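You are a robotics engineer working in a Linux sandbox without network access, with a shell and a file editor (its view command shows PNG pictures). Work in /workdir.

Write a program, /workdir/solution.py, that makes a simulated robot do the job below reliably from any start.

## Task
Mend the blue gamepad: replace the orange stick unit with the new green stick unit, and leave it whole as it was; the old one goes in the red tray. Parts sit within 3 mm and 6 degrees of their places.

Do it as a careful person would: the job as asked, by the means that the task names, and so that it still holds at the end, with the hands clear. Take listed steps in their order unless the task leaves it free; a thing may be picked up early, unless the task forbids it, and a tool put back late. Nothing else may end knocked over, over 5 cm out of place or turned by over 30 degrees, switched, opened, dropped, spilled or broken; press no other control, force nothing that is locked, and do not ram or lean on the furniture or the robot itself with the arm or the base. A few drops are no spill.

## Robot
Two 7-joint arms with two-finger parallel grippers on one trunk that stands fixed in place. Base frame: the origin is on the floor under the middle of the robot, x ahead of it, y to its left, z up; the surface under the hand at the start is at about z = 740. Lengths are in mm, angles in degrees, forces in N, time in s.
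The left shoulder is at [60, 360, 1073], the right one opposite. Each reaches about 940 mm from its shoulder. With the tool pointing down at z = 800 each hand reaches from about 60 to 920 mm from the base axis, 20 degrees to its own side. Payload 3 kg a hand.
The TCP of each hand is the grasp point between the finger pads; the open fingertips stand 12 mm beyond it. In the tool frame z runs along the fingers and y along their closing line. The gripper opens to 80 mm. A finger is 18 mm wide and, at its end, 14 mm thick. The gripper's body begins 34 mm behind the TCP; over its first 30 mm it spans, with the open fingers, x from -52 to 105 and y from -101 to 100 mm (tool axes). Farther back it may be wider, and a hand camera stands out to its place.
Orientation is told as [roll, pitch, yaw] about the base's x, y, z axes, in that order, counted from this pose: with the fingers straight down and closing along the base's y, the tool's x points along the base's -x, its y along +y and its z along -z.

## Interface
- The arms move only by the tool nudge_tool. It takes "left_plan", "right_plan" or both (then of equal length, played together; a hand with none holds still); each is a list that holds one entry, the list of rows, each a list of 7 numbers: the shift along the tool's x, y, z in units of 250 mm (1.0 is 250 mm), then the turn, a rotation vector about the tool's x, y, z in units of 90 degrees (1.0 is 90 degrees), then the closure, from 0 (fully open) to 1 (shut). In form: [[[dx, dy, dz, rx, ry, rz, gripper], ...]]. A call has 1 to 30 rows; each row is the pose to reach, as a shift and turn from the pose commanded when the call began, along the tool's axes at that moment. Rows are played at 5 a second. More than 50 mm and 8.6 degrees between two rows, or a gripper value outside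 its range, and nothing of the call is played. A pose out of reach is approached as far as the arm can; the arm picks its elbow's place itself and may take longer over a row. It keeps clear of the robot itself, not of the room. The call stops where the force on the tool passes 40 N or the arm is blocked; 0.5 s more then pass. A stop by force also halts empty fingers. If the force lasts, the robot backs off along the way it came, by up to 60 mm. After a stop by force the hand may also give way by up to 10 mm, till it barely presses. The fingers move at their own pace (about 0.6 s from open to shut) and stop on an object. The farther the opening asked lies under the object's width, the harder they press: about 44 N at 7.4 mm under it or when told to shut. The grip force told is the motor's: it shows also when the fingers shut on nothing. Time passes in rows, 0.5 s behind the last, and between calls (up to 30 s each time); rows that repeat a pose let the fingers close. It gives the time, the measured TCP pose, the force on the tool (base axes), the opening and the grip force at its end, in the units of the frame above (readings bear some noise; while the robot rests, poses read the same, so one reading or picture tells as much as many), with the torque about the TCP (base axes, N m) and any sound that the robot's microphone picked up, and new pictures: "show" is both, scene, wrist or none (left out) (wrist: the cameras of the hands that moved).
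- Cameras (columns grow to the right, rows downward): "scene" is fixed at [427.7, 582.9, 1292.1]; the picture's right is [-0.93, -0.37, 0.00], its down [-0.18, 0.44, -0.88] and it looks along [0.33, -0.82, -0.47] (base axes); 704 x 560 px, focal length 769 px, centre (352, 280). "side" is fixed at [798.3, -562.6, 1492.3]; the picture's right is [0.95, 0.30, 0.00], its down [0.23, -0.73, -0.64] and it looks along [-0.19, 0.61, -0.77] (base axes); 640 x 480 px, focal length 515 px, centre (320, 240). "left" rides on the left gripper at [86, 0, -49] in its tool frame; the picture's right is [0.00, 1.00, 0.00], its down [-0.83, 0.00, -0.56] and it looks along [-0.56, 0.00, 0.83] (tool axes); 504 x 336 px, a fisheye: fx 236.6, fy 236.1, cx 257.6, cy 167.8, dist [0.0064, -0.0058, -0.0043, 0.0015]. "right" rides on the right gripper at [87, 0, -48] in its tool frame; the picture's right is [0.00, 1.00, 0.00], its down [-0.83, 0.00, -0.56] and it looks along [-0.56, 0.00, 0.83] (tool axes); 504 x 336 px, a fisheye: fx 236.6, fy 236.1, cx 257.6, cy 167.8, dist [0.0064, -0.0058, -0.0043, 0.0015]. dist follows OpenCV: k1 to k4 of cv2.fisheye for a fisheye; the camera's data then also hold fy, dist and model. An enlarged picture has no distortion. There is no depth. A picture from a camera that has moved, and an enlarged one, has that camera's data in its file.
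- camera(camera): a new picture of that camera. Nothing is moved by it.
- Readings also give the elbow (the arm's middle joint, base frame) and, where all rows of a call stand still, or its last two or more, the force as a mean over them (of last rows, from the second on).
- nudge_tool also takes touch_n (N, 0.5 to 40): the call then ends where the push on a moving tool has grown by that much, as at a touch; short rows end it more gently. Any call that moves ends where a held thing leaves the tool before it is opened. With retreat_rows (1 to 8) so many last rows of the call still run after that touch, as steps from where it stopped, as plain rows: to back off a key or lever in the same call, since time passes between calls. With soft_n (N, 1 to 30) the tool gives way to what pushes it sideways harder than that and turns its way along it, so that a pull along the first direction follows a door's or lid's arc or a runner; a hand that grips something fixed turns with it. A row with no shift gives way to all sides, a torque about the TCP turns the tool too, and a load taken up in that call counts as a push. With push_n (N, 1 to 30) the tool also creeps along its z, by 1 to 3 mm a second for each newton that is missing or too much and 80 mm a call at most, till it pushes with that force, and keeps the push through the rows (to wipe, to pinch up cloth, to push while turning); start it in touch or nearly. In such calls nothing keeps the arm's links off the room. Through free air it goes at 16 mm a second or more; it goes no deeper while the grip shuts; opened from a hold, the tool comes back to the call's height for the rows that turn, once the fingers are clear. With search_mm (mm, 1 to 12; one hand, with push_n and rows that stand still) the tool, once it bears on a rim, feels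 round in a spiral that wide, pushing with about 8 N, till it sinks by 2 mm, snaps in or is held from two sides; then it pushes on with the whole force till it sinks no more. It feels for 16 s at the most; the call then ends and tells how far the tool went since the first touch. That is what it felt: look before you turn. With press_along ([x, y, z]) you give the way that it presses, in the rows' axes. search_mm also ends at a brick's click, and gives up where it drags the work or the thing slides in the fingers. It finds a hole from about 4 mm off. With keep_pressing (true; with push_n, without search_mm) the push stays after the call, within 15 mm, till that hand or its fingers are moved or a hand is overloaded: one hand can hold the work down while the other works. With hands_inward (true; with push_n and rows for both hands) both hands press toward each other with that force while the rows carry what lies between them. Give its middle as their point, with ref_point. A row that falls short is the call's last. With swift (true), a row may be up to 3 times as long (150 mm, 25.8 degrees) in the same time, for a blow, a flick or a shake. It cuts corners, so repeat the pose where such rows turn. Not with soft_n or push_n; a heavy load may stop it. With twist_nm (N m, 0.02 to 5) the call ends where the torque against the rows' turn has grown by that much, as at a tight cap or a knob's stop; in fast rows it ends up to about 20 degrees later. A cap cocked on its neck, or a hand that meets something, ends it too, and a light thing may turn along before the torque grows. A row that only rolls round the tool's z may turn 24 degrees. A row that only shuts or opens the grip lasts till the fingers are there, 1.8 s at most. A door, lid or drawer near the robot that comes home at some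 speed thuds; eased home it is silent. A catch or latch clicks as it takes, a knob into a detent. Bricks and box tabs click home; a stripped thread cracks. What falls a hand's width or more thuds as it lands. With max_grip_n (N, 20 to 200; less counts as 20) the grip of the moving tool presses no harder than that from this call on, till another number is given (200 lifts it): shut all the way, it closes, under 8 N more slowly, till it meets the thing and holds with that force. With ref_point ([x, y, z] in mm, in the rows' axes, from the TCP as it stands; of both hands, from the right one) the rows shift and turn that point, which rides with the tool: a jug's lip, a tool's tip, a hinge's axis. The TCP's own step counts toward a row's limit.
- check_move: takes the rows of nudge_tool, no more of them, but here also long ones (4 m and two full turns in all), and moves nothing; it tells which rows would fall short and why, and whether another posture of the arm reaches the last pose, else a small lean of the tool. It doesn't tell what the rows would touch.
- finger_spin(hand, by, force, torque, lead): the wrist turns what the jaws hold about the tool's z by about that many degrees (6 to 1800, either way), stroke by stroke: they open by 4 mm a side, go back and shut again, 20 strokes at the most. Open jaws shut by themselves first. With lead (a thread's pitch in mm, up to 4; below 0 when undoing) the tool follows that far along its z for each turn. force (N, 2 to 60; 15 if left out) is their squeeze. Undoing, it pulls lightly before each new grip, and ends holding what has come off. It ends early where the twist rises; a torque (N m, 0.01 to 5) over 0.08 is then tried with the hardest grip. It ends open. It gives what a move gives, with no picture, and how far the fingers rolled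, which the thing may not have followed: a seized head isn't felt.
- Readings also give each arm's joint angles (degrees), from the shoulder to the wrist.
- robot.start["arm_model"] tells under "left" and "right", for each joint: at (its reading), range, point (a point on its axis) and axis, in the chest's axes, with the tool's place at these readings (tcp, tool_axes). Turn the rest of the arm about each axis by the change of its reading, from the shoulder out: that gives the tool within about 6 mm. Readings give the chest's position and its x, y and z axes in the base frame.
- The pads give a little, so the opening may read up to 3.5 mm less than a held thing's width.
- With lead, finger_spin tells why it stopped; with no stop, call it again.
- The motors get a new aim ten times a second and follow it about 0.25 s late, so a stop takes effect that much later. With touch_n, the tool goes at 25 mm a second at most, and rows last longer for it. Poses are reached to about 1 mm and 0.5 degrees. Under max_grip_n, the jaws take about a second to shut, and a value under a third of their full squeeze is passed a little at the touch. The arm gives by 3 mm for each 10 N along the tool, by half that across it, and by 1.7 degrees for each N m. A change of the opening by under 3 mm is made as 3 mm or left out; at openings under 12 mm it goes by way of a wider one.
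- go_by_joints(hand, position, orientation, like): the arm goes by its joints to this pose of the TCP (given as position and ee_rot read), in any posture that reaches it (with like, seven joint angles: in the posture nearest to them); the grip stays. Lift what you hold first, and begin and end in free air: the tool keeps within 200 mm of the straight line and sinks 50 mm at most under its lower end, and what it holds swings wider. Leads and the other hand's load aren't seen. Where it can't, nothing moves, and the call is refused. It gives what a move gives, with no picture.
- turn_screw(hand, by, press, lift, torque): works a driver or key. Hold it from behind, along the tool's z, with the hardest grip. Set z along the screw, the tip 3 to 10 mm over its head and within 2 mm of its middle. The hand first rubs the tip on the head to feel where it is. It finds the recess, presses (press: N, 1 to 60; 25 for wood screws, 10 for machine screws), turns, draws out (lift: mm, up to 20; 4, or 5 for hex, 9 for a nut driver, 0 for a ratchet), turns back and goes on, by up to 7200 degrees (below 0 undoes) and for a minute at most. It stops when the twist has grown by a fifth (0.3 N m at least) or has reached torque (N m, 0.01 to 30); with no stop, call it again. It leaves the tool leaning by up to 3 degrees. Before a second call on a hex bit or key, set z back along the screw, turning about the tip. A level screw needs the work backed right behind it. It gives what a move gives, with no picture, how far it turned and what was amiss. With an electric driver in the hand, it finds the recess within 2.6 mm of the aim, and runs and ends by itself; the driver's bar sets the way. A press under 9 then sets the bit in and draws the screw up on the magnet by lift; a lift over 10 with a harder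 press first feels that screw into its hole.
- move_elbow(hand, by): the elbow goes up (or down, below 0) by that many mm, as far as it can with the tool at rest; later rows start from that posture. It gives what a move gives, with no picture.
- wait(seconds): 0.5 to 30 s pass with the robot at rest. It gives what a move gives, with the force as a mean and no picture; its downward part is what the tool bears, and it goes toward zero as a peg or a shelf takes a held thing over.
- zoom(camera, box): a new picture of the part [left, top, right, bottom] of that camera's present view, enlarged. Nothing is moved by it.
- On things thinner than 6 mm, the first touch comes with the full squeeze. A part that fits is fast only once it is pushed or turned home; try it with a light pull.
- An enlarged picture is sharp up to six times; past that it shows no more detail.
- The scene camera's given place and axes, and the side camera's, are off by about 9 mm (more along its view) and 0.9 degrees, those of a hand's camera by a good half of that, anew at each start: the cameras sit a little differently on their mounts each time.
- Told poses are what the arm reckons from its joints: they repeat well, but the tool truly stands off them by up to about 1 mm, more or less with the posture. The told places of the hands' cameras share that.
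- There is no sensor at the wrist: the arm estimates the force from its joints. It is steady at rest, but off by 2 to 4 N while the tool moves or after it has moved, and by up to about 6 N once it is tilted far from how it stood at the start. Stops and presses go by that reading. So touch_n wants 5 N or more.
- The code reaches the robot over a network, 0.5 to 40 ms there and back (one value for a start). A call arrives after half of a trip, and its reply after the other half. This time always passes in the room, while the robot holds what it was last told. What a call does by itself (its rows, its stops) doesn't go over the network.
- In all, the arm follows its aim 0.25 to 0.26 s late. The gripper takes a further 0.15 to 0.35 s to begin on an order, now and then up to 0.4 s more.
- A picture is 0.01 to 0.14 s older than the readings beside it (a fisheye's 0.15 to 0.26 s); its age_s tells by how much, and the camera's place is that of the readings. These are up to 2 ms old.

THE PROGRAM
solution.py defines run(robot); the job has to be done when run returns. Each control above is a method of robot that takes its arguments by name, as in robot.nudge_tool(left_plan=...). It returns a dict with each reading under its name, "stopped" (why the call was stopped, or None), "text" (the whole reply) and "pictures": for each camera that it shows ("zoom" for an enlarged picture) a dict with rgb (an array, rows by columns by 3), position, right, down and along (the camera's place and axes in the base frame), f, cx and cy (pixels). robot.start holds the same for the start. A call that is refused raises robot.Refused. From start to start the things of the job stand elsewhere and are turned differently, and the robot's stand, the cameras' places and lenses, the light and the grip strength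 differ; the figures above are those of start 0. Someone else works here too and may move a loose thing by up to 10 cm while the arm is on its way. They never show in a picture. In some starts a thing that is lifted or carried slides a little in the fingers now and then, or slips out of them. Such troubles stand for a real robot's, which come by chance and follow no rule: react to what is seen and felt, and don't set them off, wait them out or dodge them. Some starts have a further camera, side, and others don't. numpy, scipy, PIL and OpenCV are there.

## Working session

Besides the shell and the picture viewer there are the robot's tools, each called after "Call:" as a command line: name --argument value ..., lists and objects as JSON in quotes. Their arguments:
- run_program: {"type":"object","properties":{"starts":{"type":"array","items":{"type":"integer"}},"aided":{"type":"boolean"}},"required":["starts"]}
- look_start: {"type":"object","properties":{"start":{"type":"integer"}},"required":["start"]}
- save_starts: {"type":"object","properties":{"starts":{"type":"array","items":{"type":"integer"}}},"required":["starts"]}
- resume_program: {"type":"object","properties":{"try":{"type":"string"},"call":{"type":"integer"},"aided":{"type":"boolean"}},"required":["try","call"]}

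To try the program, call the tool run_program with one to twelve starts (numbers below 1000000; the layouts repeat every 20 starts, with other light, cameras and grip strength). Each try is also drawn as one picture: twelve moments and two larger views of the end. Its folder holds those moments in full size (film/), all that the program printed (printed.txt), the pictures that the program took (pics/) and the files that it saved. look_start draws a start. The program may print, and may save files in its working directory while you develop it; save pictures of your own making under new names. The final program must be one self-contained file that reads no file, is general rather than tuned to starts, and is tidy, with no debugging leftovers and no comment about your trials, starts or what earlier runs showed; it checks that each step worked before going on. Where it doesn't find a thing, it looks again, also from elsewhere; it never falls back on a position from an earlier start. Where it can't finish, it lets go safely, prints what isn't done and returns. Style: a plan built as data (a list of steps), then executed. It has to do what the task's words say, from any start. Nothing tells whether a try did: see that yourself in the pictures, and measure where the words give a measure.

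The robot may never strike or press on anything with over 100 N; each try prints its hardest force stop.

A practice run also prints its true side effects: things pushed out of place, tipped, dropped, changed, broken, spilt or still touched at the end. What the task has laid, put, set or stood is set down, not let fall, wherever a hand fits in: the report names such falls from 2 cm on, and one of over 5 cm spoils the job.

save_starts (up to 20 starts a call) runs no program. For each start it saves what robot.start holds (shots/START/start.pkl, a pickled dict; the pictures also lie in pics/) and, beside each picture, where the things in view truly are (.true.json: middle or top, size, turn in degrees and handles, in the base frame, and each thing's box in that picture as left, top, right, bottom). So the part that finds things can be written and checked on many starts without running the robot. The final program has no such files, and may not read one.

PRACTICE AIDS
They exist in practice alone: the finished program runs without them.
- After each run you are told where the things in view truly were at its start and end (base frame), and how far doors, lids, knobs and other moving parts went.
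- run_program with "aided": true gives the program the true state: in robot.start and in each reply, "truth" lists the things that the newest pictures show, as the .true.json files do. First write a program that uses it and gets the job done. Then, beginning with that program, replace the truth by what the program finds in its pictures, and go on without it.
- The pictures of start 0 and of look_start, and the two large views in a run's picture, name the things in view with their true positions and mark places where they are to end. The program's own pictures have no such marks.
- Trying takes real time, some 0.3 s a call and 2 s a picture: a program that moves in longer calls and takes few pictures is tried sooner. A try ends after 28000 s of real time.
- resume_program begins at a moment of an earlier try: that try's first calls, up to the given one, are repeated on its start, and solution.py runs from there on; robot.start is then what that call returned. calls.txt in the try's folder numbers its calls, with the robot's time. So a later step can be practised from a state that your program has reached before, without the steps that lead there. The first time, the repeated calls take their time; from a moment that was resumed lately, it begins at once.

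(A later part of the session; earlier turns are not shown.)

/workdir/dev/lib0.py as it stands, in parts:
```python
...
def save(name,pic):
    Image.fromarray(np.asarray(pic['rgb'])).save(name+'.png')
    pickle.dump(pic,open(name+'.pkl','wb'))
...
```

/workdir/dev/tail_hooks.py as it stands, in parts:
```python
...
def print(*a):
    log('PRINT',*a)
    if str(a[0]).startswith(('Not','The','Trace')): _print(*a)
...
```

View /workdir/pics/ends_054.png

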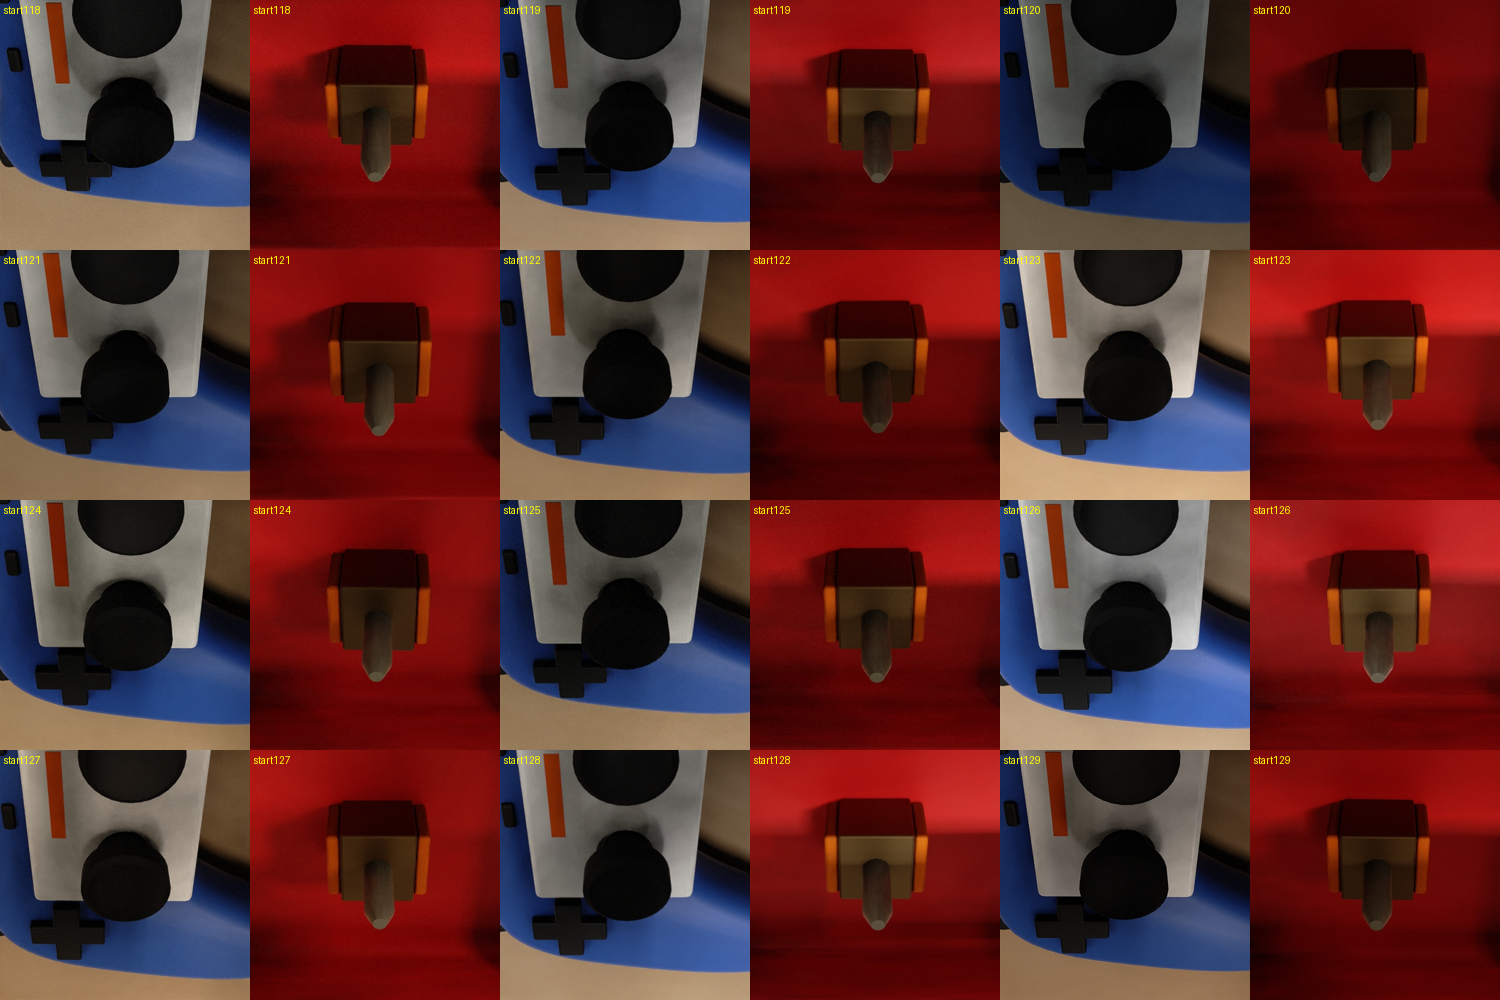

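```bash
cd /workdir; sed -n 60,400p src/p6_job.py
```

```text
    def bare_place(self, part, berth):
        taken = [(other.pose @ other.centre, 0.7 * other.room) for other in self.loose_parts(part)]
        spot = bare_spot(self.overview, self.board, self.gamepad @ [*berth, 0], part.room, taken)
        return upright([*spot[:2], self.level], self.gamepad.yaw + 70 * part.topples)

    # ------------------------------------------------------------ moving about

    def over_all(self, pose):
        """The pose, raised until the hand clears everything, however far it opens or shuts."""
        points = np.concatenate([hand_points(opening) for opening in (0, 28, 56, 80)])
        return pose.shifted(max(0, -headway(pose @ points, self.surroundings(), 5).min()) * UP)

    def go(self, hand, goal, exactly=True):
        """Takes a hand to a pose: an empty one high over everything, a loaded one slowly and low."""
        pace = 22 if hand.load else 40
        way = between(hand.aim, goal, pace)
        if np.linalg.norm((goal.p - hand.aim.p)[:2]) > 6 or np.abs(turn_vector(goal.R @ hand.aim.R.T)).max() > 12:
            points, bodies = hand_points(hand.opening), self.surroundings()
            if hand.load:
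                points = np.r_[points, hand.load.held @ hand.load.box]
            floor = self.level + (12 if hand.load else 52)
            crossing = [hand.aim] + way
            lacking = [max(0, floor - (pose @ points)[:, 2].min(), -headway(pose @ points, bodies, 8).min())
                       for pose in crossing]
            heights = [pose.p[2] for pose in crossing] + maximum_filter1d(np.array(lacking, float), 3)
            heights = np.minimum(np.maximum.accumulate(heights), np.maximum.accumulate(heights[::-1])[::-1])
            stops = [hand.aim] + [Pose([*pose.p[:2], z], pose.R) for pose, z in zip(crossing, heights)] + [goal]
            way = [pose for leg in zip(stops, stops[1:]) for pose in between(*leg, pace + 4)]
        if not hand.follow(way) and (exactly or hand.reply['stopped']):
            if hand.grips or not hand.load:
                self.surveyed = False
            raise Trouble(f"the {hand.side} hand did not get there: {hand.reply['stopped'] or 'it fell short'}")

    def withdraw(self, hand):
        if np.linalg.norm(hand.aim.p - hand.rest.p) > 5:
            hand.raise_elbow()
            self.go(hand, hand.rest)

    def call(self, hand):
        """Makes room for a hand to work."""
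        if not self.steadying:
            self.withdraw(self.left if hand is self.right else self.right)
        if self.right.calibrated and not hand.calibrated:
            self.calibrate(hand)
        return hand

    def hand_for(self, point):
        return self.right if np.linalg.norm((point - self.right.shoulder)[:2]) < 820 else self.left

    # ------------------------------------------------------------ looking

    def lookouts(self, about):
        """Wide pictures of the bench round a point, from one place after another."""
        for shift in LOOKOUTS:
            hand = self.call(self.hand_for(about + shift) if self.right.calibrated else self.right)
            hand.raise_elbow()
            self.go(hand, Pose(about + shift, DOWNWARD), exactly=False)
            yield hand, hand.look_wide()

    def find_things(self, view):
        """Finds the board, the tray and, roughly, the gamepad; tells whether all are there."""
        boards = [patch for patch in patches(view, 'board', self.level, (480, 720), 3) if 220 < patch.size[0] < 320]
        if not boards:
            return False
        board = boards[0]
        blue = [patch.points for patch in patches(view, 'blue', self.level + 15, (30, 220), 5)
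                if board.reaches(patch.pose.p, -15)]
        trays = [patch for patch in patches(view, 'red', self.level + 20, (85, 135), 3)
                 if board.reaches(patch.pose.p, 40)]
        if not (blue and trays):
            return False
        shell = Patch(np.concatenate(blue))
        if not 130 < shell.size[1] < 200:
            return False
        plate = Body(BENCH[:1], board.pose, (10, 10, 0, 0, 0, 2))
        for slack in (14, 0):
            fit([(view, plate)], slack=slack)
        self.board, self.tray = Patch(plate.pose @ BENCH[0].points), trays[0]
        self.set_gamepad(upright([*(shell.pose @ [10, 0, 0])[:2], self.level], shell.pose.yaw))
        return True

    def survey(self):
        """Finds the board, the tray and the gamepad."""
        about = self.gamepad.p + 70 * UP if self.gamepad else np.array([640, -40, 820])
        view = next((view for _, view in self.lookouts(about) if self.find_things(view)), None)
        if not view:
            raise Trouble('the board, the gamepad and the tray were not all seen')
        if not self.right.calibrated:
            self.calibrate(self.right)
            self.find_things(view)
        self.visit_gamepad()
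        self.overview, self.surveyed = view, True

    def calibrate(self, hand):
        """Finds how a camera sits on its hand, from the hand's own pads and the gamepad.
        Each attempt is made from another height, so that other things lie behind the pads."""
        middle, mount = self.gamepad @ [0, 0, 30], hand.camera.pose
        self.go(hand, Pose(middle + [-20, 0, next(self.calibration_heights[hand])], DOWNWARD), exactly=False)
        hand.set_jaws(80)
        wide_open = hand.look(hand.pose.p, 65)
        hand.set_jaws(0)
        shut = hand.look(hand.pose.p, 30)
        hand.set_jaws(36)
        wide_open.hand, shut.hand = hand_shape(80), hand_shape(0)
        gamepad, witness = self.gamepad_body((15, 15, 9, 0, 0, 3)), self.gamepad_body()
        sights = [(hand.look(middle, 90), gamepad), (shut, shut.hand)]

        def likeness(depth):
            hand.camera.pose = mount @ Pose([0, 0, depth])
            return Outline(*sights[0]).slide(24) + Outline(wide_open, wide_open.hand).slide(12)

        hand.camera.pose = mount @ Pose([0, 0, max(range(-28, 29, 4), key=likeness)])
        fit(sights[:1], slack=24)
        fit(sights, slack=8, camera=hand.camera)
        if hand is self.right:
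            self.set_gamepad(gamepad.pose)
            self.go(hand, Pose(self.gamepad @ [0, -10, 120], pointing(90)), exactly=False)
            witness = self.gamepad_body((9, 9, 9, 0, 0, 3))
            sights.append((hand.look(self.gamepad @ [0, 0, 30], 80), witness))
            fit(sights, slack=10, camera=hand.camera)
        sights.append((wide_open, wide_open.hand))
        for slack in (3, 0):
            fit(sights, slack=slack, camera=hand.camera)
        agreed = np.linalg.norm(gamepad.pose.p - witness.pose.p) < (2.5 if hand is self.right else 4)
        if not agreed or any(body.match < (0.82 if body.held else 0.55) for _, body in sights):
            hand.camera.pose, self.surveyed = mount, False
            raise Trouble(f'the {hand.side} camera could not be calibrated')
        hand.calibrated = True
        if hand is self.right:
            self.level = (gamepad.pose.p[2] + witness.pose.p[2]) / 2

    def see_gamepad(self, hand, slack=3.0):
        """Measures the gamepad anew from where the hand is."""
        view = hand.look(self.gamepad @ [5, 0, 28], 72)
        body = self.gamepad_body((slack, slack, 0.4, 0, 0, 2))
        others = [Body(hand.load.solids, hand.load.held, held=True)] if hand.load else []
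        fit([(view, body)], others, slack)
        fit([(view, body)], others)
        if body.match < 0.5:
            self.surveyed = False
            raise Trouble('the gamepad is not where it was')
        self.set_gamepad(body.pose)

    def visit_gamepad(self):
        hand = self.call(self.right)
        self.go(hand, Pose(self.gamepad @ [-10, 0, 105], pointing(self.gamepad.yaw)), exactly=False)
        self.see_gamepad(hand, 14)

    def see_part(self, hand, part):
        """Measures a part anew from where the hand is; tells whether it is still there."""
        view = hand.look(part.pose @ part.centre, part.room)
        spin = 5 * bool(part.period)
        if part.seat or part.pose.tilt < 0.1:
            leeway = (4, 4, 1 if part.period else 0.1, 0, 0, spin)
        else:
            leeway = (3, 3, 0.2, 1, 1, 3)
        body = best_fit([view], part.solids, [part.pose], leeway, 5.0, self.in_sight(part))
        if body.match >= SURE:
            part.pose = body.pose
        return body.match >= SURE

    def see_from_above(self, part):
        hand = self.call(self.hand_for(part.pose.p))
        pose = Pose(part.pose.p + 35 * UP, pointing(self.gamepad.yaw + part.yaw))
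        self.go(hand, self.over_all(pose), exactly=False)
        hand.set_jaws(max(hand.width, 36))
        return self.see_part(hand, part)

    def see_home(self, part):
        """Tells whether a part sits in its place on the gamepad."""
        part.pose = home = self.gamepad @ part.home
        if self.see_from_above(part) and part.lies_at(home, 2.2, 5):
            part.seat = part.home
        else:
            part.lose(home.p)
        return bool(part.seat)

    def see_load(self, hand):
        """Measures how the part lies in the fingers, toward whose tips it may also have slid."""
        part = hand.load
        view = hand.look(hand.pose @ part.held @ part.centre, part.room)
        if not hand.grips:
            raise Trouble(f'the {part.name} has slipped out of the fingers')
        body = best_fit([view], part.solids, [part.held], part.play, 5.0, held=True)
        lower = [part.held.shifted([0, 0, depth]) for depth in (3, 6, 9, 12)]
        slid = best_fit([view], part.solids, lower, (0.15, 0.2, 3, *part.play[3:]), 0, held=True)
        if slid.pose.p[2] > max(part.held.p[2], body.pose.p[2]) + 2 and slid.match > body.match - 0.05:
            body = slid
        if body.match >= SURE:
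            part.held = body.pose

    def see_tray(self, hand, point):
        """Tells whether the tray's red floor lies all round a point."""
        view = hand.look_wide()
        ring = [[*point[:2], self.level + 4] + turn(angle * UP) @ [22, 0, 0] for angle in range(0, 360, 15)]
        return colour_at(view, 'red', ring).mean() > 0.65

    def identify(self, views, part, point, tilts):
        """The best fit of a part, lying at one of the tilts, on the first view's sight line through a point."""
        eye, bodies = views[0].eye.p, []
        line = eye + np.outer(np.linspace(0.6, 1.3, 100), point - eye)
        heights = headway(line, self.surroundings(part), 0)
        below = (line[:, 2] - heights)[np.argmax(heights < 15)]
        for tilt in tilts:
            guesses = []
            for floor in [below] + [self.level] * int(below > self.level + 3):
                for axes in part.attitudes(tilt):
                    z = floor - ((part.points - part.centre) @ axes[2]).min()
                    sighted = eye + (point - eye) * (z - eye[2]) / (point[2] - eye[2])
                    middle = sighted if len(views) == 1 else np.r_[point[:2], z]
                    guesses.append(Pose(middle - axes @ part.centre, axes))
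            bodies.append(best_fit(views, part.solids, guesses, (9, 9, 3, 9, 9, 9), 18, self.in_sight(part)))
            if np.percentile(headway(bodies[-1].pose @ part.box, self.surroundings(part), 0), 30) < -2:
                bodies[-1].match = 0.0
        return max(bodies, key=Body.evidence)

    def is_taken(self, point, further=()):
        """Whether a point is where another part lies, or one of some further points."""
        known = [part.pose @ part.centre for part in self.parts.values() if part.pose]
        return any(np.linalg.norm(point - other) < 12 for other in (*known, *further))

    def candidates(self, hand, view, part, about, ruled_out):
        """Enlarges whatever has a part's colour in a wide picture, and for a black one the gamepad's shadow;
        gives where it may lie, the likeliest first."""
        points, found = [], []
        for colour in part.colours:
            within = self.board if colour == 'white' else None      # the table is white, too
            points += [patch.pose.p for patch in patches(view, colour, self.level + 10, SIZES[colour], 5, within)]
        points = [point for point in points
                  if self.board.reaches(point, 120) and (self.board.pose.inverse() @ point)[0] < 160]
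        nooks = [self.gamepad @ [x, side * y, 10] for x, y in NOOKS for side in (-1, 1) if 'black' in part.colours]
        points, nooks = (spaced(sorted(some, key=lambda point: np.linalg.norm(point - about)), 14)
                         for some in (points, nooks))
        for point in points[:10] + nooks[:8]:
            body = self.identify([hand.look(point, part.room + 18)], part, point, part.rests)
            if body.match > 0.5 and not self.is_taken(body.pose @ part.centre, ruled_out):
                found.append(body)
                if body.match > 0.88:
                    break
        return spaced([body.pose @ part.centre for body in sorted(found, key=Body.evidence, reverse=True)], 12)

    def viewpoint(self, hand, part, point, yaw):
        """A pose for looking at a point from one side: as low as leaves the line of sight free."""
        for pitch, height in ((-15, 22), (0, 50), (15, 80)):
            pose = self.over_all(Pose(point + (part.radius + height) * UP, pointing(self.gamepad.yaw + yaw, pitch)))
            sight = np.linspace(point, (pose @ hand.camera.pose).p, 30)[3:]
            if headway(sight, self.in_sight(part), 6).min() > 0:
                break
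        return pose

    def examine(self, part, point):
        """Looks at a point from close by and from two sides; gives the part's pose if it lies there."""
        hand, views = self.call(self.hand_for(point)), []
        for yaw in ((-45, 45), (-80, 10), (-10, 80))[part.failed_looks % 3]:
            self.go(hand, self.viewpoint(hand, part, point, yaw), exactly=False)
            hand.set_jaws(80)
            views.append(hand.look(point, part.room + 10))
        body = self.identify(views, part, point, part.rests)
        for tilts in (part.rests, LEANING):
            if 0.45 < body.match < 0.85:
                body = max(body, self.identify(views, part, body.pose @ part.centre, tilts), key=Body.evidence)
        if body.match > 0.7 and not self.is_taken(body.pose @ part.centre):
            return body.pose
        part.failed_looks += 1
        return None

    def search(self, part):
        """Looks over the bench for a part whose place is not known."""
        about = self.gamepad @ [20, 50, 60] if part.last is None else np.r_[part.last[:2], self.level]
        if part.home and np.linalg.norm((about - self.gamepad @ part.home.p)[:2]) < 10 and self.see_home(part):
            return
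        ruled_out = []
        for hand, view in self.lookouts(about):
            for point in self.candidates(hand, view, part, about, ruled_out)[:3]:
                part.pose = self.examine(part, point)
                if part.pose:
                    standing = part.on(upright([*part.pose.p[:2], self.level], part.pose.yaw))
                    if part.lies_at(standing, 2, 5):
                        part.pose = standing
                    return
                ruled_out = ruled_out[-4:] + [point]
        self.surveyed = False
        raise Trouble(f'the {part.name} is nowhere to be seen')

    def tell_units_apart(self):
        """Finds out which socket holds the orange unit."""
        hand = self.call(self.right)
        old, new, sound = (self.parts[name] for name in ('old unit', 'new unit', 'sound unit'))
        self.go(hand, Pose(self.gamepad @ [0, 0, 85], pointing(self.gamepad.yaw)), exactly=False)
        view = hand.look(self.gamepad @ [0, 0, 20], 50)
        rows, columns = np.nonzero(coloured(view, 'orange'))
        spots = self.gamepad.inverse() @ view.on_level(np.c_[columns, rows], self.level + 20)
        counts = [(np.abs(spots - socket.p)[:, :2] < 14).all(axis=1).sum() for socket in SOCKETS]
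        if max(counts) < 3 * min(counts) + 50:
            raise Trouble('the orange unit cannot be told from the other')
        worn = int(np.argmax(counts))
        old.seat = old.home = new.home = old.on(SOCKETS[worn])
        sound.seat = sound.home = sound.on(SOCKETS[1 - worn])
        self.see_gamepad(hand)

    # ------------------------------------------------------------ choosing how to grip and to set down

    def cleared(self, pose, opening, bodies, most):
        """The pose, raised by up to `most` mm so that the hand touches nothing; None if that is too little."""
        lacking = -headway(pose @ hand_points(opening), bodies, 0.8).min()
        return pose.shifted(max(lacking, 0) * UP) if lacking <= most else None

    def ways_to_grip(self, part):
        """Hands, holds and tool axes for taking a part, the best first. One that lies askew is best
        taken so that the wrist can swing it as near to upright as possible."""
        usual = (part.pose if part.period and part.pose.tilt < 40 else self.gamepad).yaw + part.yaw
        if self.steadying:
            return [(self.right, part.holds[0], pointing(usual, -15))]
        options = []
        for yaw in wrap(usual + np.arange(0, 360, 5)):
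            for pitch in PITCHES if abs(yaw) < 100 else ():
                axes = pointing(yaw, pitch)
                local = axes.T @ part.pose.R
                lean = pitch_of(local[:, 2])
                for rank, hold in enumerate(part.holds):
                    skew = np.degrees(np.arccos(min(1, abs(local[1] @ hold.line))) if hold.line
                                      else np.arcsin(min(1, abs(local[1, 2]))))
                    cost = 0.3 * abs(pitch) + 3 * skew + 40 * rank + 0.3 * abs(wrap(yaw - usual, part.period or 360))
                    cost += 600 if hold.line == LENGTHWISE else (
                        3 * max(lean - PITCHES[-1], PITCHES[0] - lean, 0) + min(abs(lean), 60))
                    cost += 60 * sum(np.abs(failed - axes).max() < 0.3 for failed in part.failed_grips)
                    if skew < 28:
                        options += [(cost + 45 * (hand is self.left), hand, hold, axes) for hand in self.hands]
        return [option[1:] for option in sorted(options, key=lambda option: option[0])]

    def plan_grip(self, part):
        """The hand, the hold and the tool's pose for taking a part. Where room is short,
        the fingers are opened less widely and may take it with the sides of their pads."""
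        askew, ways, bodies = part.pose.tilt > 6, self.ways_to_grip(part), self.surroundings(part)
        for narrow, aside in ((False, 0), (True, 0), (True, -5), (True, 5)):
            for hand, hold, axes in ways:
                core = part.pose @ [0, 0, hold.core * (askew or hold is not part.holds[0])]
                grip = Pose(core + aside * axes[:, 0], axes)
                grip.p[2] = max(grip.p[2], (part.pose @ part.points)[:, 2].max() - 20)
                hold = hold._replace(gap=hold.width + 7) if narrow else hold
```

```bash
cd /workdir; sed -n 640,750p src/p6_job.py; cat src/p5_hand.py; for s in 120 124 128; do echo == $s; cat runs/054_start$s/printed.txt; awk '{printf "%s:%s:%s ", $1,$2,substr($4,1,4)}' runs/054_start$s/calls.txt | cut -c1-10 ; ls runs/054_start$s/pics | wc -l; done
```

```text
        part.seat = part.home
        if isinstance(part, Cover) and not hand.snapped:
            raise Trouble('the cover has not snapped in')

    def bring(self, name, where):
        """Takes a part to its place: on the 'board', in the 'tray' or 'home' on the gamepad.
        A part that is not held fit for that place is first stood on the board."""
        part = self.parts[name]
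        for _ in range(5):
            hand = next((hand for hand in self.hands if hand.load is part), None)
            if not hand:
                if not part.pose:
                    self.search(part)
                if where == 'tray' and self.tray.reaches(part.pose @ part.centre, -12):
                    return
                hand = self.take(part)
                hand.snapped = False
            stop = where if next(self.placements(hand, where), None) else 'board'
            self.put(hand, stop)
            if stop == where and part.pose:
                return
        raise Trouble(f'the {name} did not stay upright')

    def check(self, name, where):
        """Looks whether a part is still in its place, and brings it back if it is not."""
        part = self.parts[name]
        if where == 'tray' and part.pose and not self.see_from_above(part):
            part.lose(part.pose.p)
        if where == 'tray' or not (part.seat and self.see_home(part)):
            self.bring(name, where)

    def clear_hands(self):
        for hand in self.hands:
            self.withdraw(hand)

    # ------------------------------------------------------------ when a step has failed

    def recover(self):
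        """Notes what has slipped away, and lifts the hands off the work."""
        self.free_gamepad()
        for hand in self.hands:
            hand.read(self.robot.wait(seconds=0.5))
            if hand.load and not hand.grips:
                hand.load.lose(hand.pose.p)
                hand.load = None
            if hand.pose.p[2] < self.level + 90:
                hand.rise(hand.load.lift if hand.load else 40, pace=8)

    def give_up(self):
        """Sets down whatever is held and takes the hands away."""
        quietly = suppress(Trouble, self.robot.Refused)
        with quietly:
            self.recover()
        for hand in self.hands:
            if hand.load:
                with quietly:
                    self.put(hand, 'board')
            if hand.load and hand.grips:
                hand.move(Pose([*hand.aim.p[:2], self.level], hand.aim.R), pace=5, touch_n=6)
                hand.set_jaws(hand.load.hold.gap)
                hand.rise(50)
            hand.load = None
            with quietly:
                self.withdraw(hand)


PLAN = [
    ('stand the green unit ready', 'bring', 'new unit', 'board'),
    ('take off the right thumb grip', 'bring', 'right thumb grip', 'board'),
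    ('take off the left thumb grip', 'bring', 'left thumb grip', 'board'),
    ('take off the cover', 'bring', 'cover', 'board'),
    ('find the orange unit', 'tell_units_apart'),
    ('put the orange unit in the tray', 'bring', 'old unit', 'tray'),
    ('fit the green unit', 'bring', 'new unit', 'home'),
    ('check the other unit', 'check', 'sound unit', 'home'),
    ('snap the cover on', 'bring', 'cover', 'home'),
    ('put on the left thumb grip', 'bring', 'left thumb grip', 'home'),
    ('put on the right thumb grip', 'bring', 'right thumb grip', 'home'),
    ('check the left thumb grip', 'check', 'left thumb grip', 'home'),
    ('check the tray', 'check', 'old unit', 'tray'),
    ('take the hands away', 'clear_hands'),
]
ATTEMPTS = 8
PATIENCE = 3000     # seconds after which a failed step is no longer tried again


def accomplish(job, action, *arguments):
    """Carries out one step of the plan, anew after each mishap; tells whether it is done."""
    for attempt in range(ATTEMPTS):
        try:
            if attempt:
                job.recover()
            if not job.surveyed or attempt % 3 == 2:
                job.survey()
            getattr(job, action)(*arguments)
            return True
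        except (Trouble, job.robot.Refused) as trouble:
            print(f'Hitch: {trouble}')
        if max(hand.reply['time_s'] for hand in job.hands) > PATIENCE:
            break
    return False


def run(robot):
    job = Job(robot)
    for number, (_, *step) in enumerate(PLAN):
        if not accomplish(job, *step):
            job.give_up()
            print('Not done:', '; '.join(words for words, *_ in PLAN[number:]))
            return
    print('The gamepad is mended.')


# ---------------------------------------------------------------- the hands

GIVE = 0.45         # mm that the arm yields for each newton with which it presses down


class Trouble(Exception):
    """A step did not work out."""


class Cornered(Trouble):
    """There is no room for the fingers round a part."""


def pointing(yaw, pitch=0.0):
    """Tool axes: fingers down and turned by yaw, the wrist leaning away from the camera's side by pitch."""
    return turn(yaw * UP) @ DOWNWARD @ turn([0, pitch, 0])


def pitch_of(axis):
    """The pitch at which a hand holds an axis, given in the tool's frame, upright."""
    return np.degrees(np.arctan2(axis[0], -axis[2]))


class Hand:
    def __init__(self, robot, side):
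        self.robot, self.side = robot, side
        outward = 1 if side == 'left' else -1
        self.shoulder = np.array([60, 360 * outward, 1073])
        self.rest = Pose([480, 430 * outward, 1000], DOWNWARD)
        self.read(robot.start)
        self.aim, self.width = self.pose, 80.0
        self.camera = Camera(robot.start['pictures'][side], self.pose)
        self.calibrated, self.load, self.snapped = False, None, False

    def read(self, reply):
        axes = Rotation.from_euler('xyz', reply[self.side + '_ee_rot'], degrees=True).as_matrix()
        self.pose = Pose(reply[self.side + '_position'], axes @ DOWNWARD)
        self.opening = reply[self.side + '_opening']
        self.force = np.array(reply[self.side + '_ft_force'], float)
        self.reply = reply
        if 'snap' in reply['text'].partition('heard:')[2]:
            self.snapped = True

    @property
    def grips(self):
        """Whether the fingers press on something."""
        return self.opening > 2 and self.reply[self.side + '_finger_force'] > 1

    def plan(self, poses):
        inward = self.aim.inverse()
        rows = [np.r_[step.p / 250, turn_vector(step.R) / 90, 1 - self.width / 80].tolist()
                for step in (inward @ pose for pose in poses)]
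        return {self.side + '_plan': [rows]}

    def reaches(self, pose):
        way = between(self.aim, pose, 45)
        return 'every row is in reach' in self.robot.check_move(**self.plan(way[::-3][::-1]))['text']

    def follow(self, way, dwell=1, **options):
        """Goes through the poses, one a row; tells whether it got to the last unhindered."""
        length = 30 - dwell
        for poses in (way[first:first + length] for first in range(0, len(way), length)):
            goal = poses[-1]
            self.read(self.robot.nudge_tool(**self.plan(poses + [goal] * dwell), **options))
            miss = np.r_[self.pose.p - goal.p, turn_vector(self.pose.R @ goal.R.T)]
            if self.reply['stopped'] or np.abs(miss).max() > 3 or 'push_n' in options:
                self.aim = self.pose
                return False
            self.aim = goal.nudged(miss - 0.7 * np.clip(miss, -0.8, 0.8))
        return True

    def move(self, goal, pace=40.0, **options):
        return self.follow(between(self.aim, goal, pace), **options)

    def rise(self, height, pace=15.0):
        return self.move(self.aim.shifted(height * UP), pace)

    def raise_elbow(self):
        """Brings the elbow over the arm, so that it does not swing out sideways as the arm folds."""
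        for _ in range(3):
            height = self.reply[self.side + '_elbow'][2]
            with suppress(self.robot.Refused):
                self.read(self.robot.move_elbow(hand=self.side, by=100))
            if self.reply[self.side + '_elbow'][2] < height + 15:
                break

    def push(self, force, **options):
        """Presses straight down with a force and eases off again; gives the height that it got to."""
        self.move(self.aim, dwell=12, push_n=force, press_along=list(self.pose.R.T @ -UP), **options)
        reached = self.pose.p[2]
        self.rise(GIVE * max(self.force[2] - 2, 0), pace=4)
        self.aim = self.pose
        return reached

    def set_jaws(self, width, **options):
        if width != self.width:
            self.width = width
            self.move(self.aim, dwell=3, **options)

    def shut_on(self, hold):
        """Shuts the fingers and tells whether they found the width expected; if not, they open again."""
        self.set_jaws(hold.shut, max_grip_n=45)
        holding = self.grips and abs(self.opening - hold.width) <= 3
        if not holding:
            self.set_jaws(hold.gap)
        return holding

    def view(self, picture):
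        return View(picture, self.camera, self.pose, hand_shape(self.opening))

    def look_wide(self):
        self.read(self.robot.wait(seconds=0.5))
        return self.view(self.robot.camera(camera=self.side)['pictures'][self.side])

    def look(self, point, radius):
        """An enlarged picture of what lies within `radius` mm of a point."""
        self.read(self.robot.wait(seconds=0.5))
        wide = self.view(self.camera.wide)
        size = np.array(wide.rgb.shape[1::-1])
        half = np.clip(wide.focal[0] * np.arctan2(radius, np.linalg.norm(point - wide.eye.p)), 42, 150)
        middle = np.clip(wide.project(point), half, size - half)
        box = [int(edge) for edge in np.r_[middle - half, middle + half]]
        return self.view(self.robot.zoom(camera=self.side, box=box)['pictures']['zoom'])
== 120
Hitch: the right hand did not get there: stopped in row 9 (right hand): the held thing left the tool; the commanded pose is now the measured one
Hitch: the gamepad is not where it was
The gamepad is mended.
1:0.9:move
154
== 124
Hitch: the left thumb grip clings to a finger
The gamepad is mended.
1:1.0:move
140
== 128
Hitch: the right thumb grip clings to a finger
The gamepad is mended.
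1:0.9:move
132
```

```bash
cd /workdir; ls runs/054_start124/pics | tr '\n' ' ' | cut -c1-900; echo; cat > dev/sheet2.py <<'E'
import sys,glob,os
from PIL import Image, ImageDraw
run,a,b=sys.argv[1],int(sys.argv[2]),int(sys.argv[3])
fs=sorted(f for f in glob.glob(f'runs/{run}/pics/*.png'))[a:b]
W=8;S=190
im=Image.new('RGB',(W*S,S*((len(fs)+W-1)//W)))
for i,f in enumerate(fs):
    p=Image.open(f).convert('RGB');p.thumbnail((S,S));ImageDraw.Draw(p).text((2,2),os.path.basename(f)[:-4],fill='yellow');im.paste(p,(i%W*S,i//W*S))
im.save(f'pics/sheet_{run}_{a}.png');print(f'pics/sheet_{run}_{a}.png')
E
python3 dev/sheet2.py 054_start124 8 40; python3 dev/sheet2.py 054_start128 8 40; python3 dev/sheet2.py 054_start120 8 80
```

```text
000_left.json 000_left.png 000_right.json 000_right.png 000_scene.json 000_scene.png 000_side.json 000_side.png 007_right.json 007_right.png 010_zoom.json 010_zoom.png 014_zoom.json 014_zoom.png 017_zoom.json 017_zoom.png 021_zoom.json 021_zoom.png 025_zoom.json 025_zoom.png 030_right.json 030_right.png 032_zoom.json 032_zoom.png 034_zoom.json 034_zoom.png 041_zoom.json 041_zoom.png 044_zoom.json 044_zoom.png 048_zoom.json 048_zoom.png 053_zoom.json 053_zoom.png 057_zoom.json 057_zoom.png 071_zoom.json 071_zoom.png 086_zoom.json 086_zoom.png 092_zoom.json 092_zoom.png 100_zoom.json 100_zoom.png 143_zoom.json 143_zoom.png 153_zoom.json 153_zoom.png 158_zoom.json 158_zoom.png 166_zoom.json 166_zoom.png 171_zoom.json 171_zoom.png 180_zoom.json 180_zoom.png 185_zoom.json 185_zoom.png 193_zoom.json 193_zoom.png 203_zoom.json 203_zoom.png 211_zoom.json 211_zoom.png 215_zoom.json 215_zoom.png 2

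pics/sheet_054_start124_8.png
pics/sheet_054_start128_8.png
pics/sheet_054_start120_8.png
```

View /workdir/pics/sheet_054_start124_8.png

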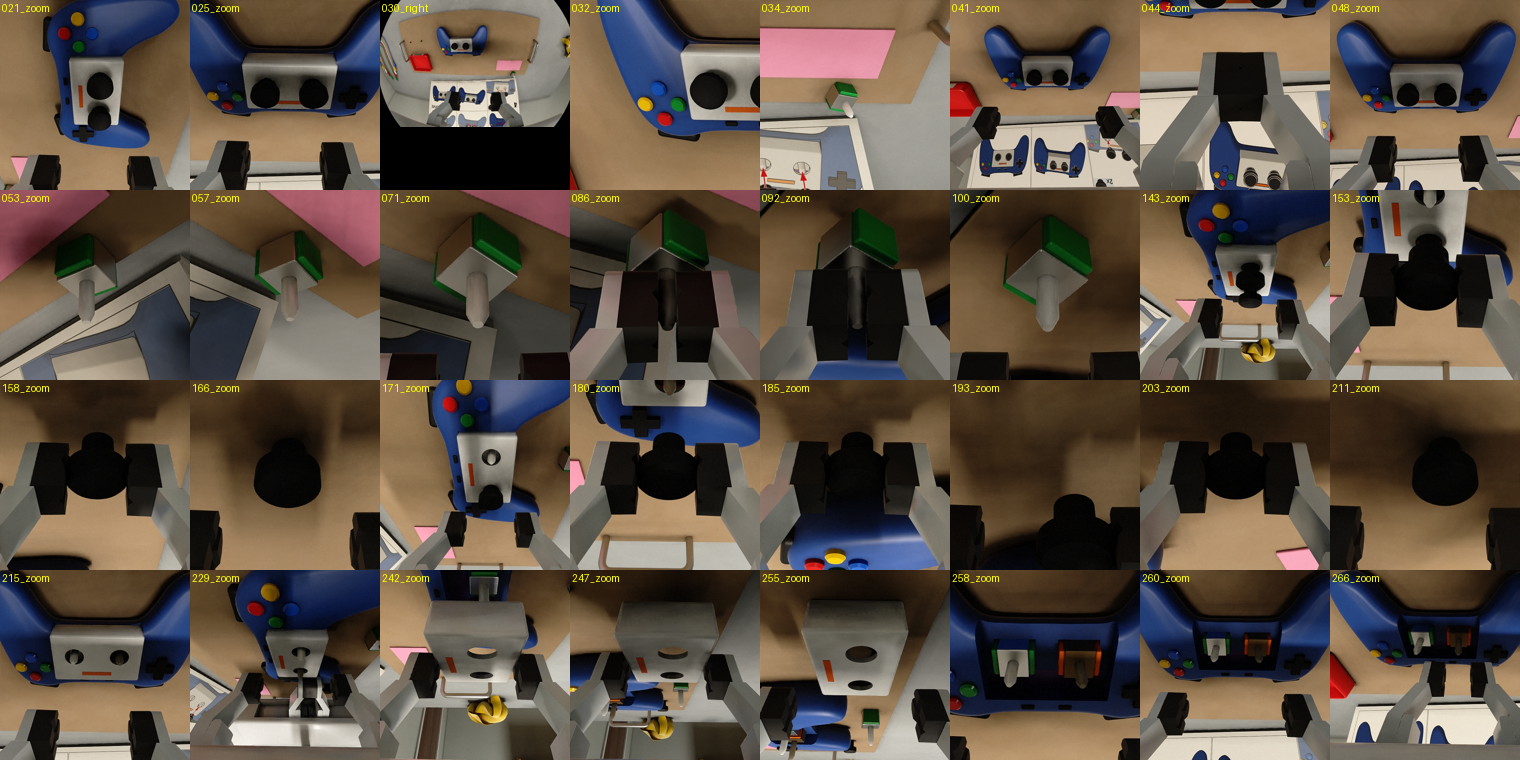

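View /workdir/pics/sheet_054_start120_8.png

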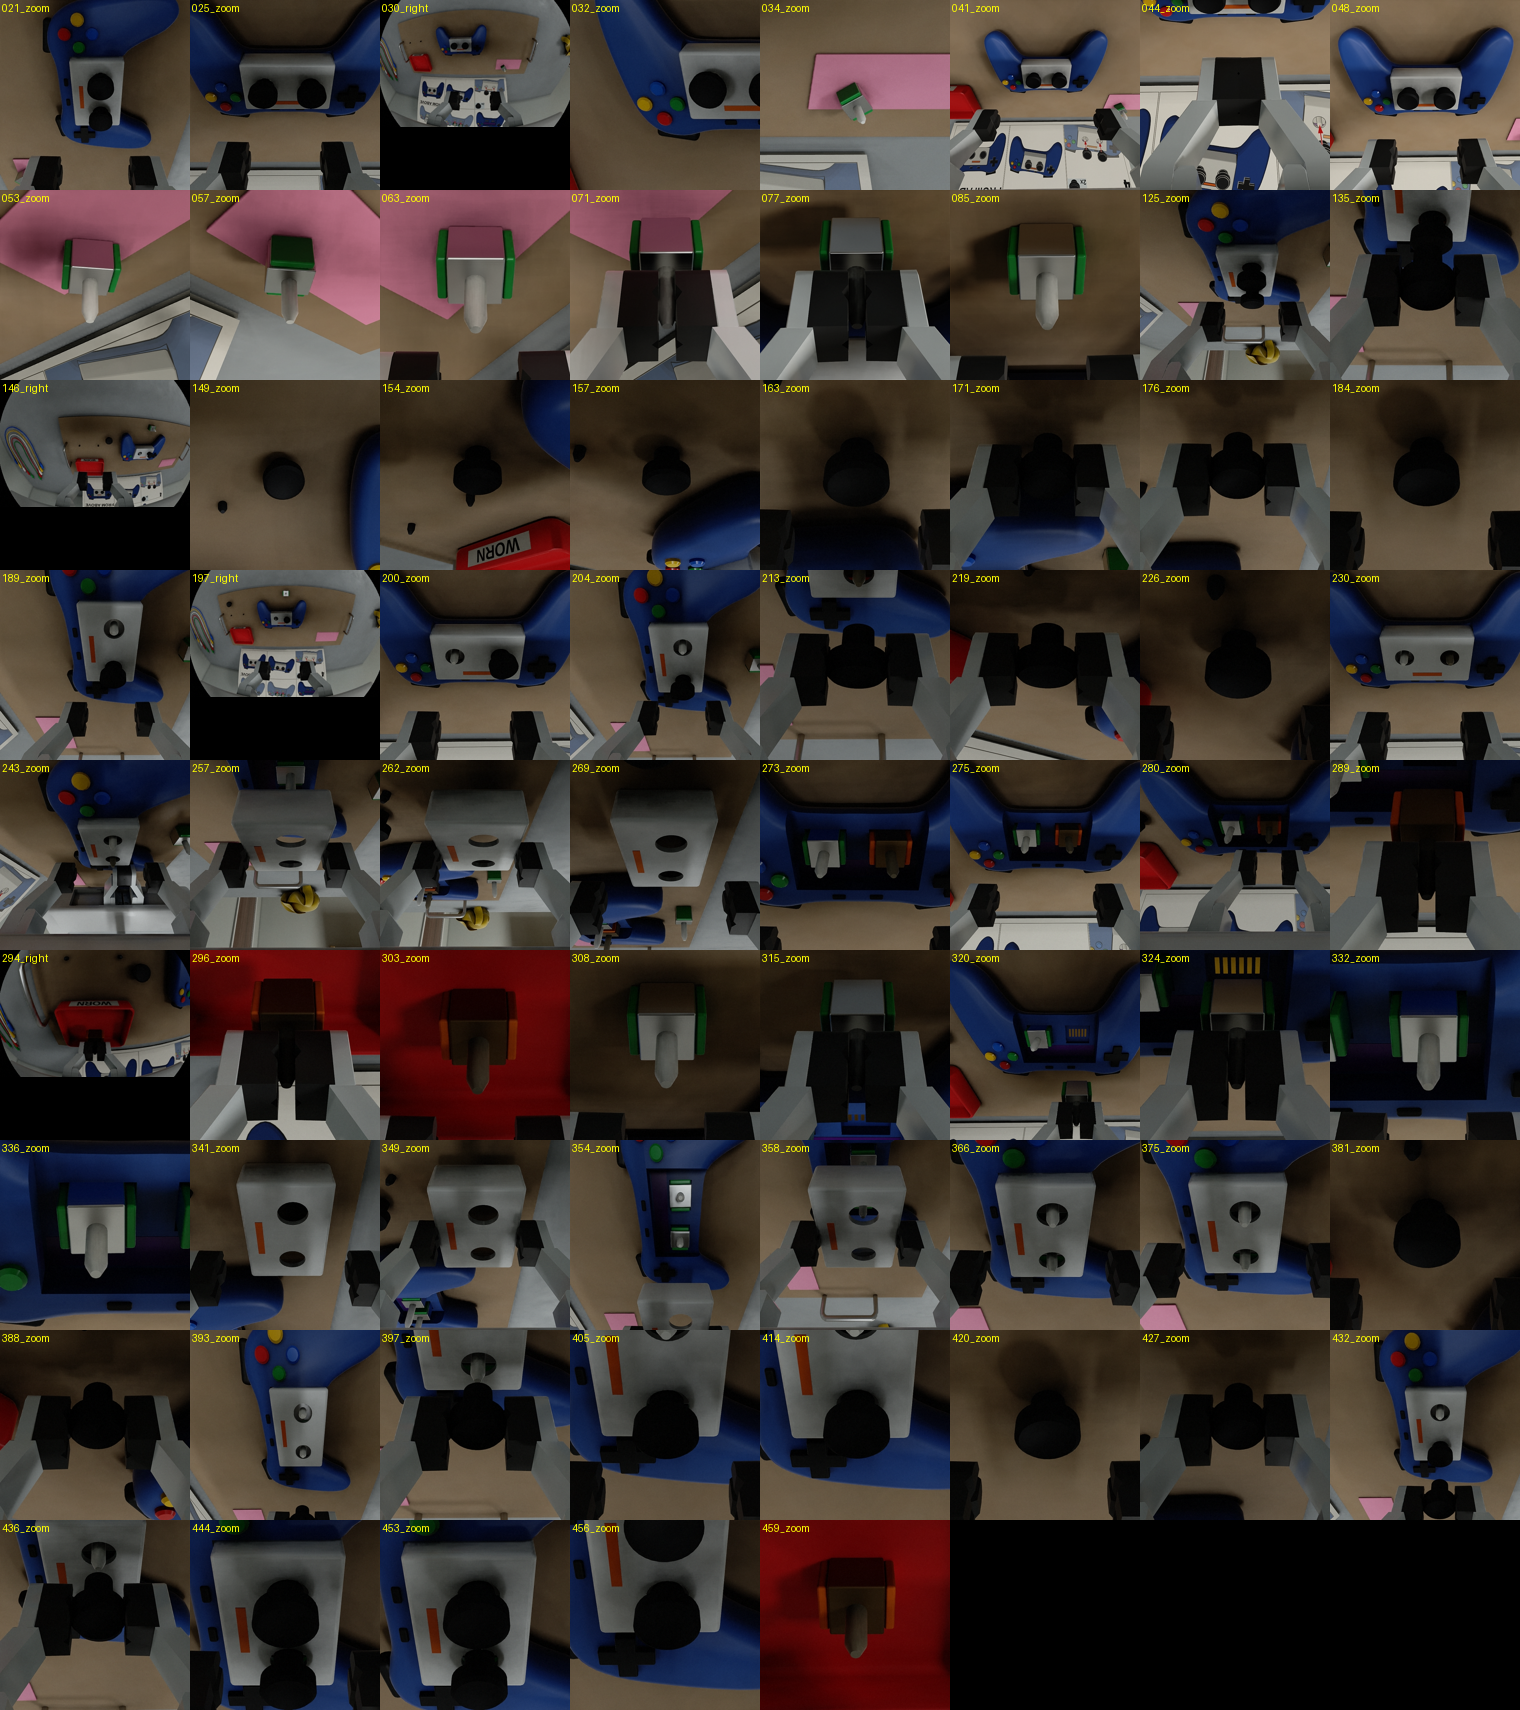

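```bash
cd /workdir; python3 - <<'E'
from PIL import Image
fs=['runs/054_start120/pics/125_zoom.png','runs/054_start120/pics/135_zoom.png','runs/054_start124/pics/153_zoom.png','runs/054_start120/pics/146_right.png','runs/054_start120/pics/189_zoom.png','runs/054_start124/pics/193_zoom.png']
im=Image.new('RGB',(1500,1000))
import numpy as np
for i,f in enumerate(fs):
    p=Image.open(f).convert('RGB'); a=np.asarray(p)/255.; p=Image.fromarray((a**0.5*255).astype('uint8')); p.thumbnail((500,500)); im.paste(p,(i%3*500,i//3*500))
im.save('pics/c120.png')
E
sed -n 82,112p runs/054_start120/calls.txt | tr '\n' ';'; ls runs/054_start120/film
```

```text
82 95.4 s check_move;83 95.4 s check_move;84 95.5 s check_move;85 95.5 s check_move;86 95.5 s check_move;87 95.5 s check_move;88 95.6 s check_move;89 95.6 s check_move;90 95.6 s check_move;91 95.6 s check_move;92 95.7 s check_move;93 95.7 s check_move;94 95.7 s check_move;95 95.8 s check_move;96 95.8 s check_move;97 95.8 s check_move;98 95.8 s check_move;99 95.9 s check_move;100 95.9 s check_move;101 95.9 s check_move;102 96.0 s check_move;103 96.0 s check_move;104 96.0 s check_move;105 96.0 s check_move;106 96.9 s move_elbow;107 100.8 s nudge_tool;108 104.8 s nudge_tool;109 105.8 s wait;110 105.9 s zoom;111 106.1 s check_move;112 107.9 s nudge_tool;00_0s.png
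01_28s.png
02_53s.png
03_79s.png
04_108s.png
05_135s.png
06_159s.png
07_198s.png
08_246s.png
09_308s.png
10_382s.png
11_448s.png
```

View /workdir/pics/c120.png

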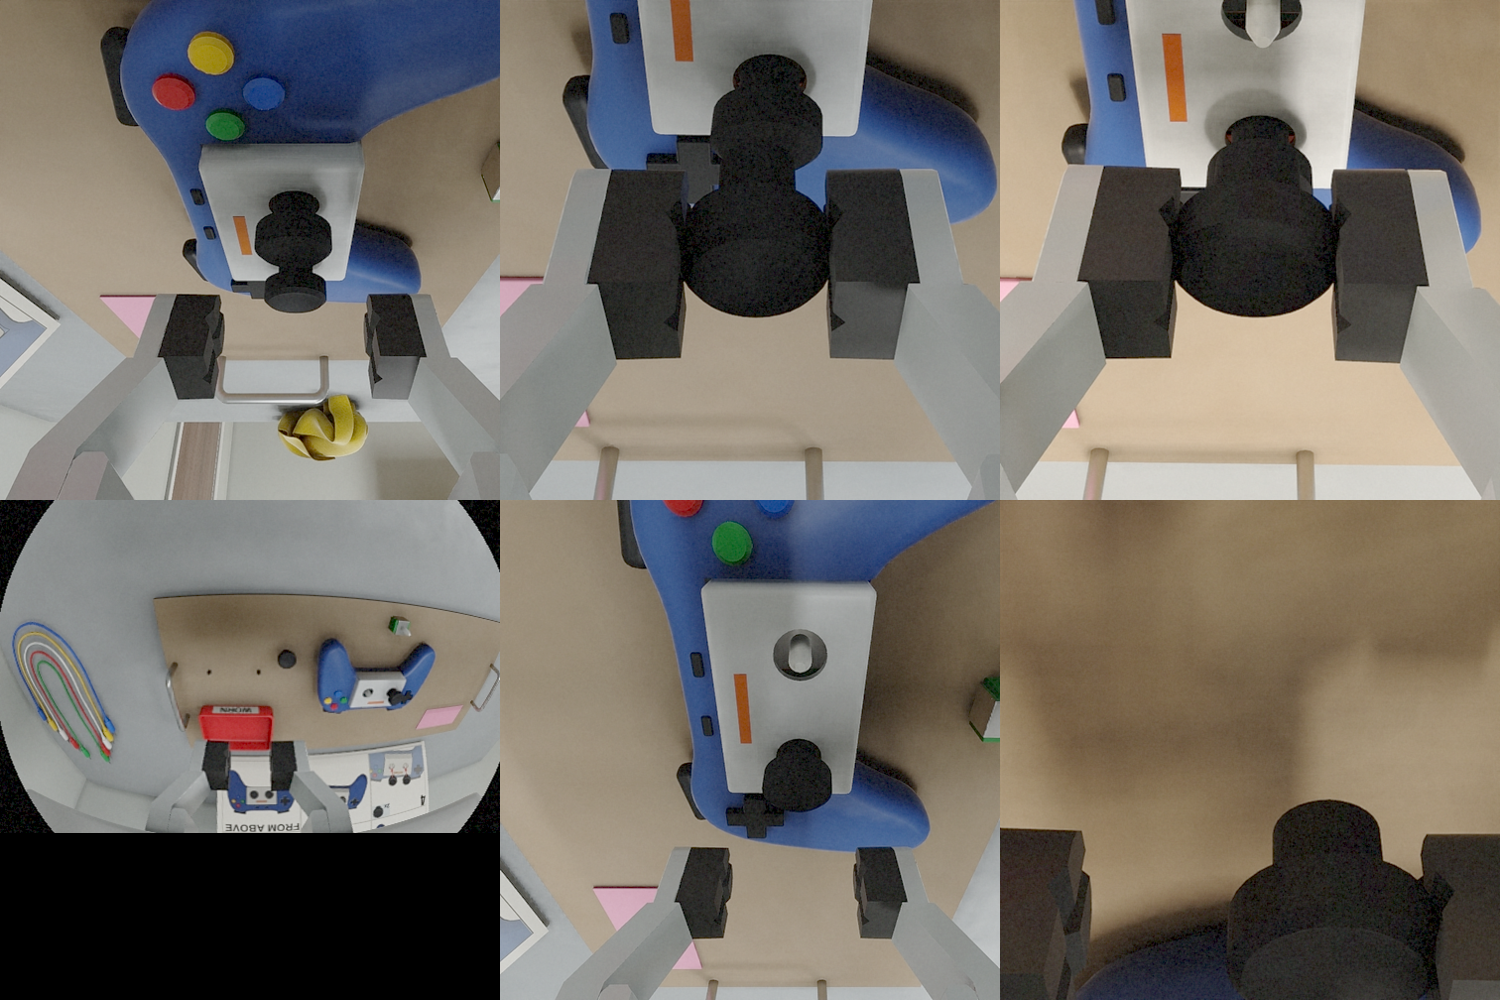

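```bash
cd /workdir; sed -n 108,130p runs/054_start120/calls.txt; cat > solution.py <<'E'
def run(robot):
    s = robot.start
    print(s['text'][:900])
    r = robot.camera(camera='scene')
    for t in r.get('truth', []):
        if any(k in str(t.get('name')) for k in ('gamepad', 'thumb', 'cover')):
            print(str(t)[:160])
    robot.zoom(camera='right', box=[130, 20, 390, 280])
E
```

```text
108 104.8 s nudge_tool
109 105.8 s wait
110 105.9 s zoom
111 106.1 s check_move
112 107.9 s nudge_tool
113 109.4 s nudge_tool
114 111.1 s nudge_tool
115 112.9 s nudge_tool
116 114.2 s nudge_tool
117 115.2 s wait
118 115.3 s zoom
119 115.5 s check_move
120 115.6 s check_move
121 117.8 s nudge_tool
122 118.8 s wait
123 119.8 s wait
124 121.8 s nudge_tool
125 122.6 s move_elbow
126 126.1 s nudge_tool
127 127.2 s wait
128 127.2 s camera
129 128.2 s wait
130 128.3 s zoom
```

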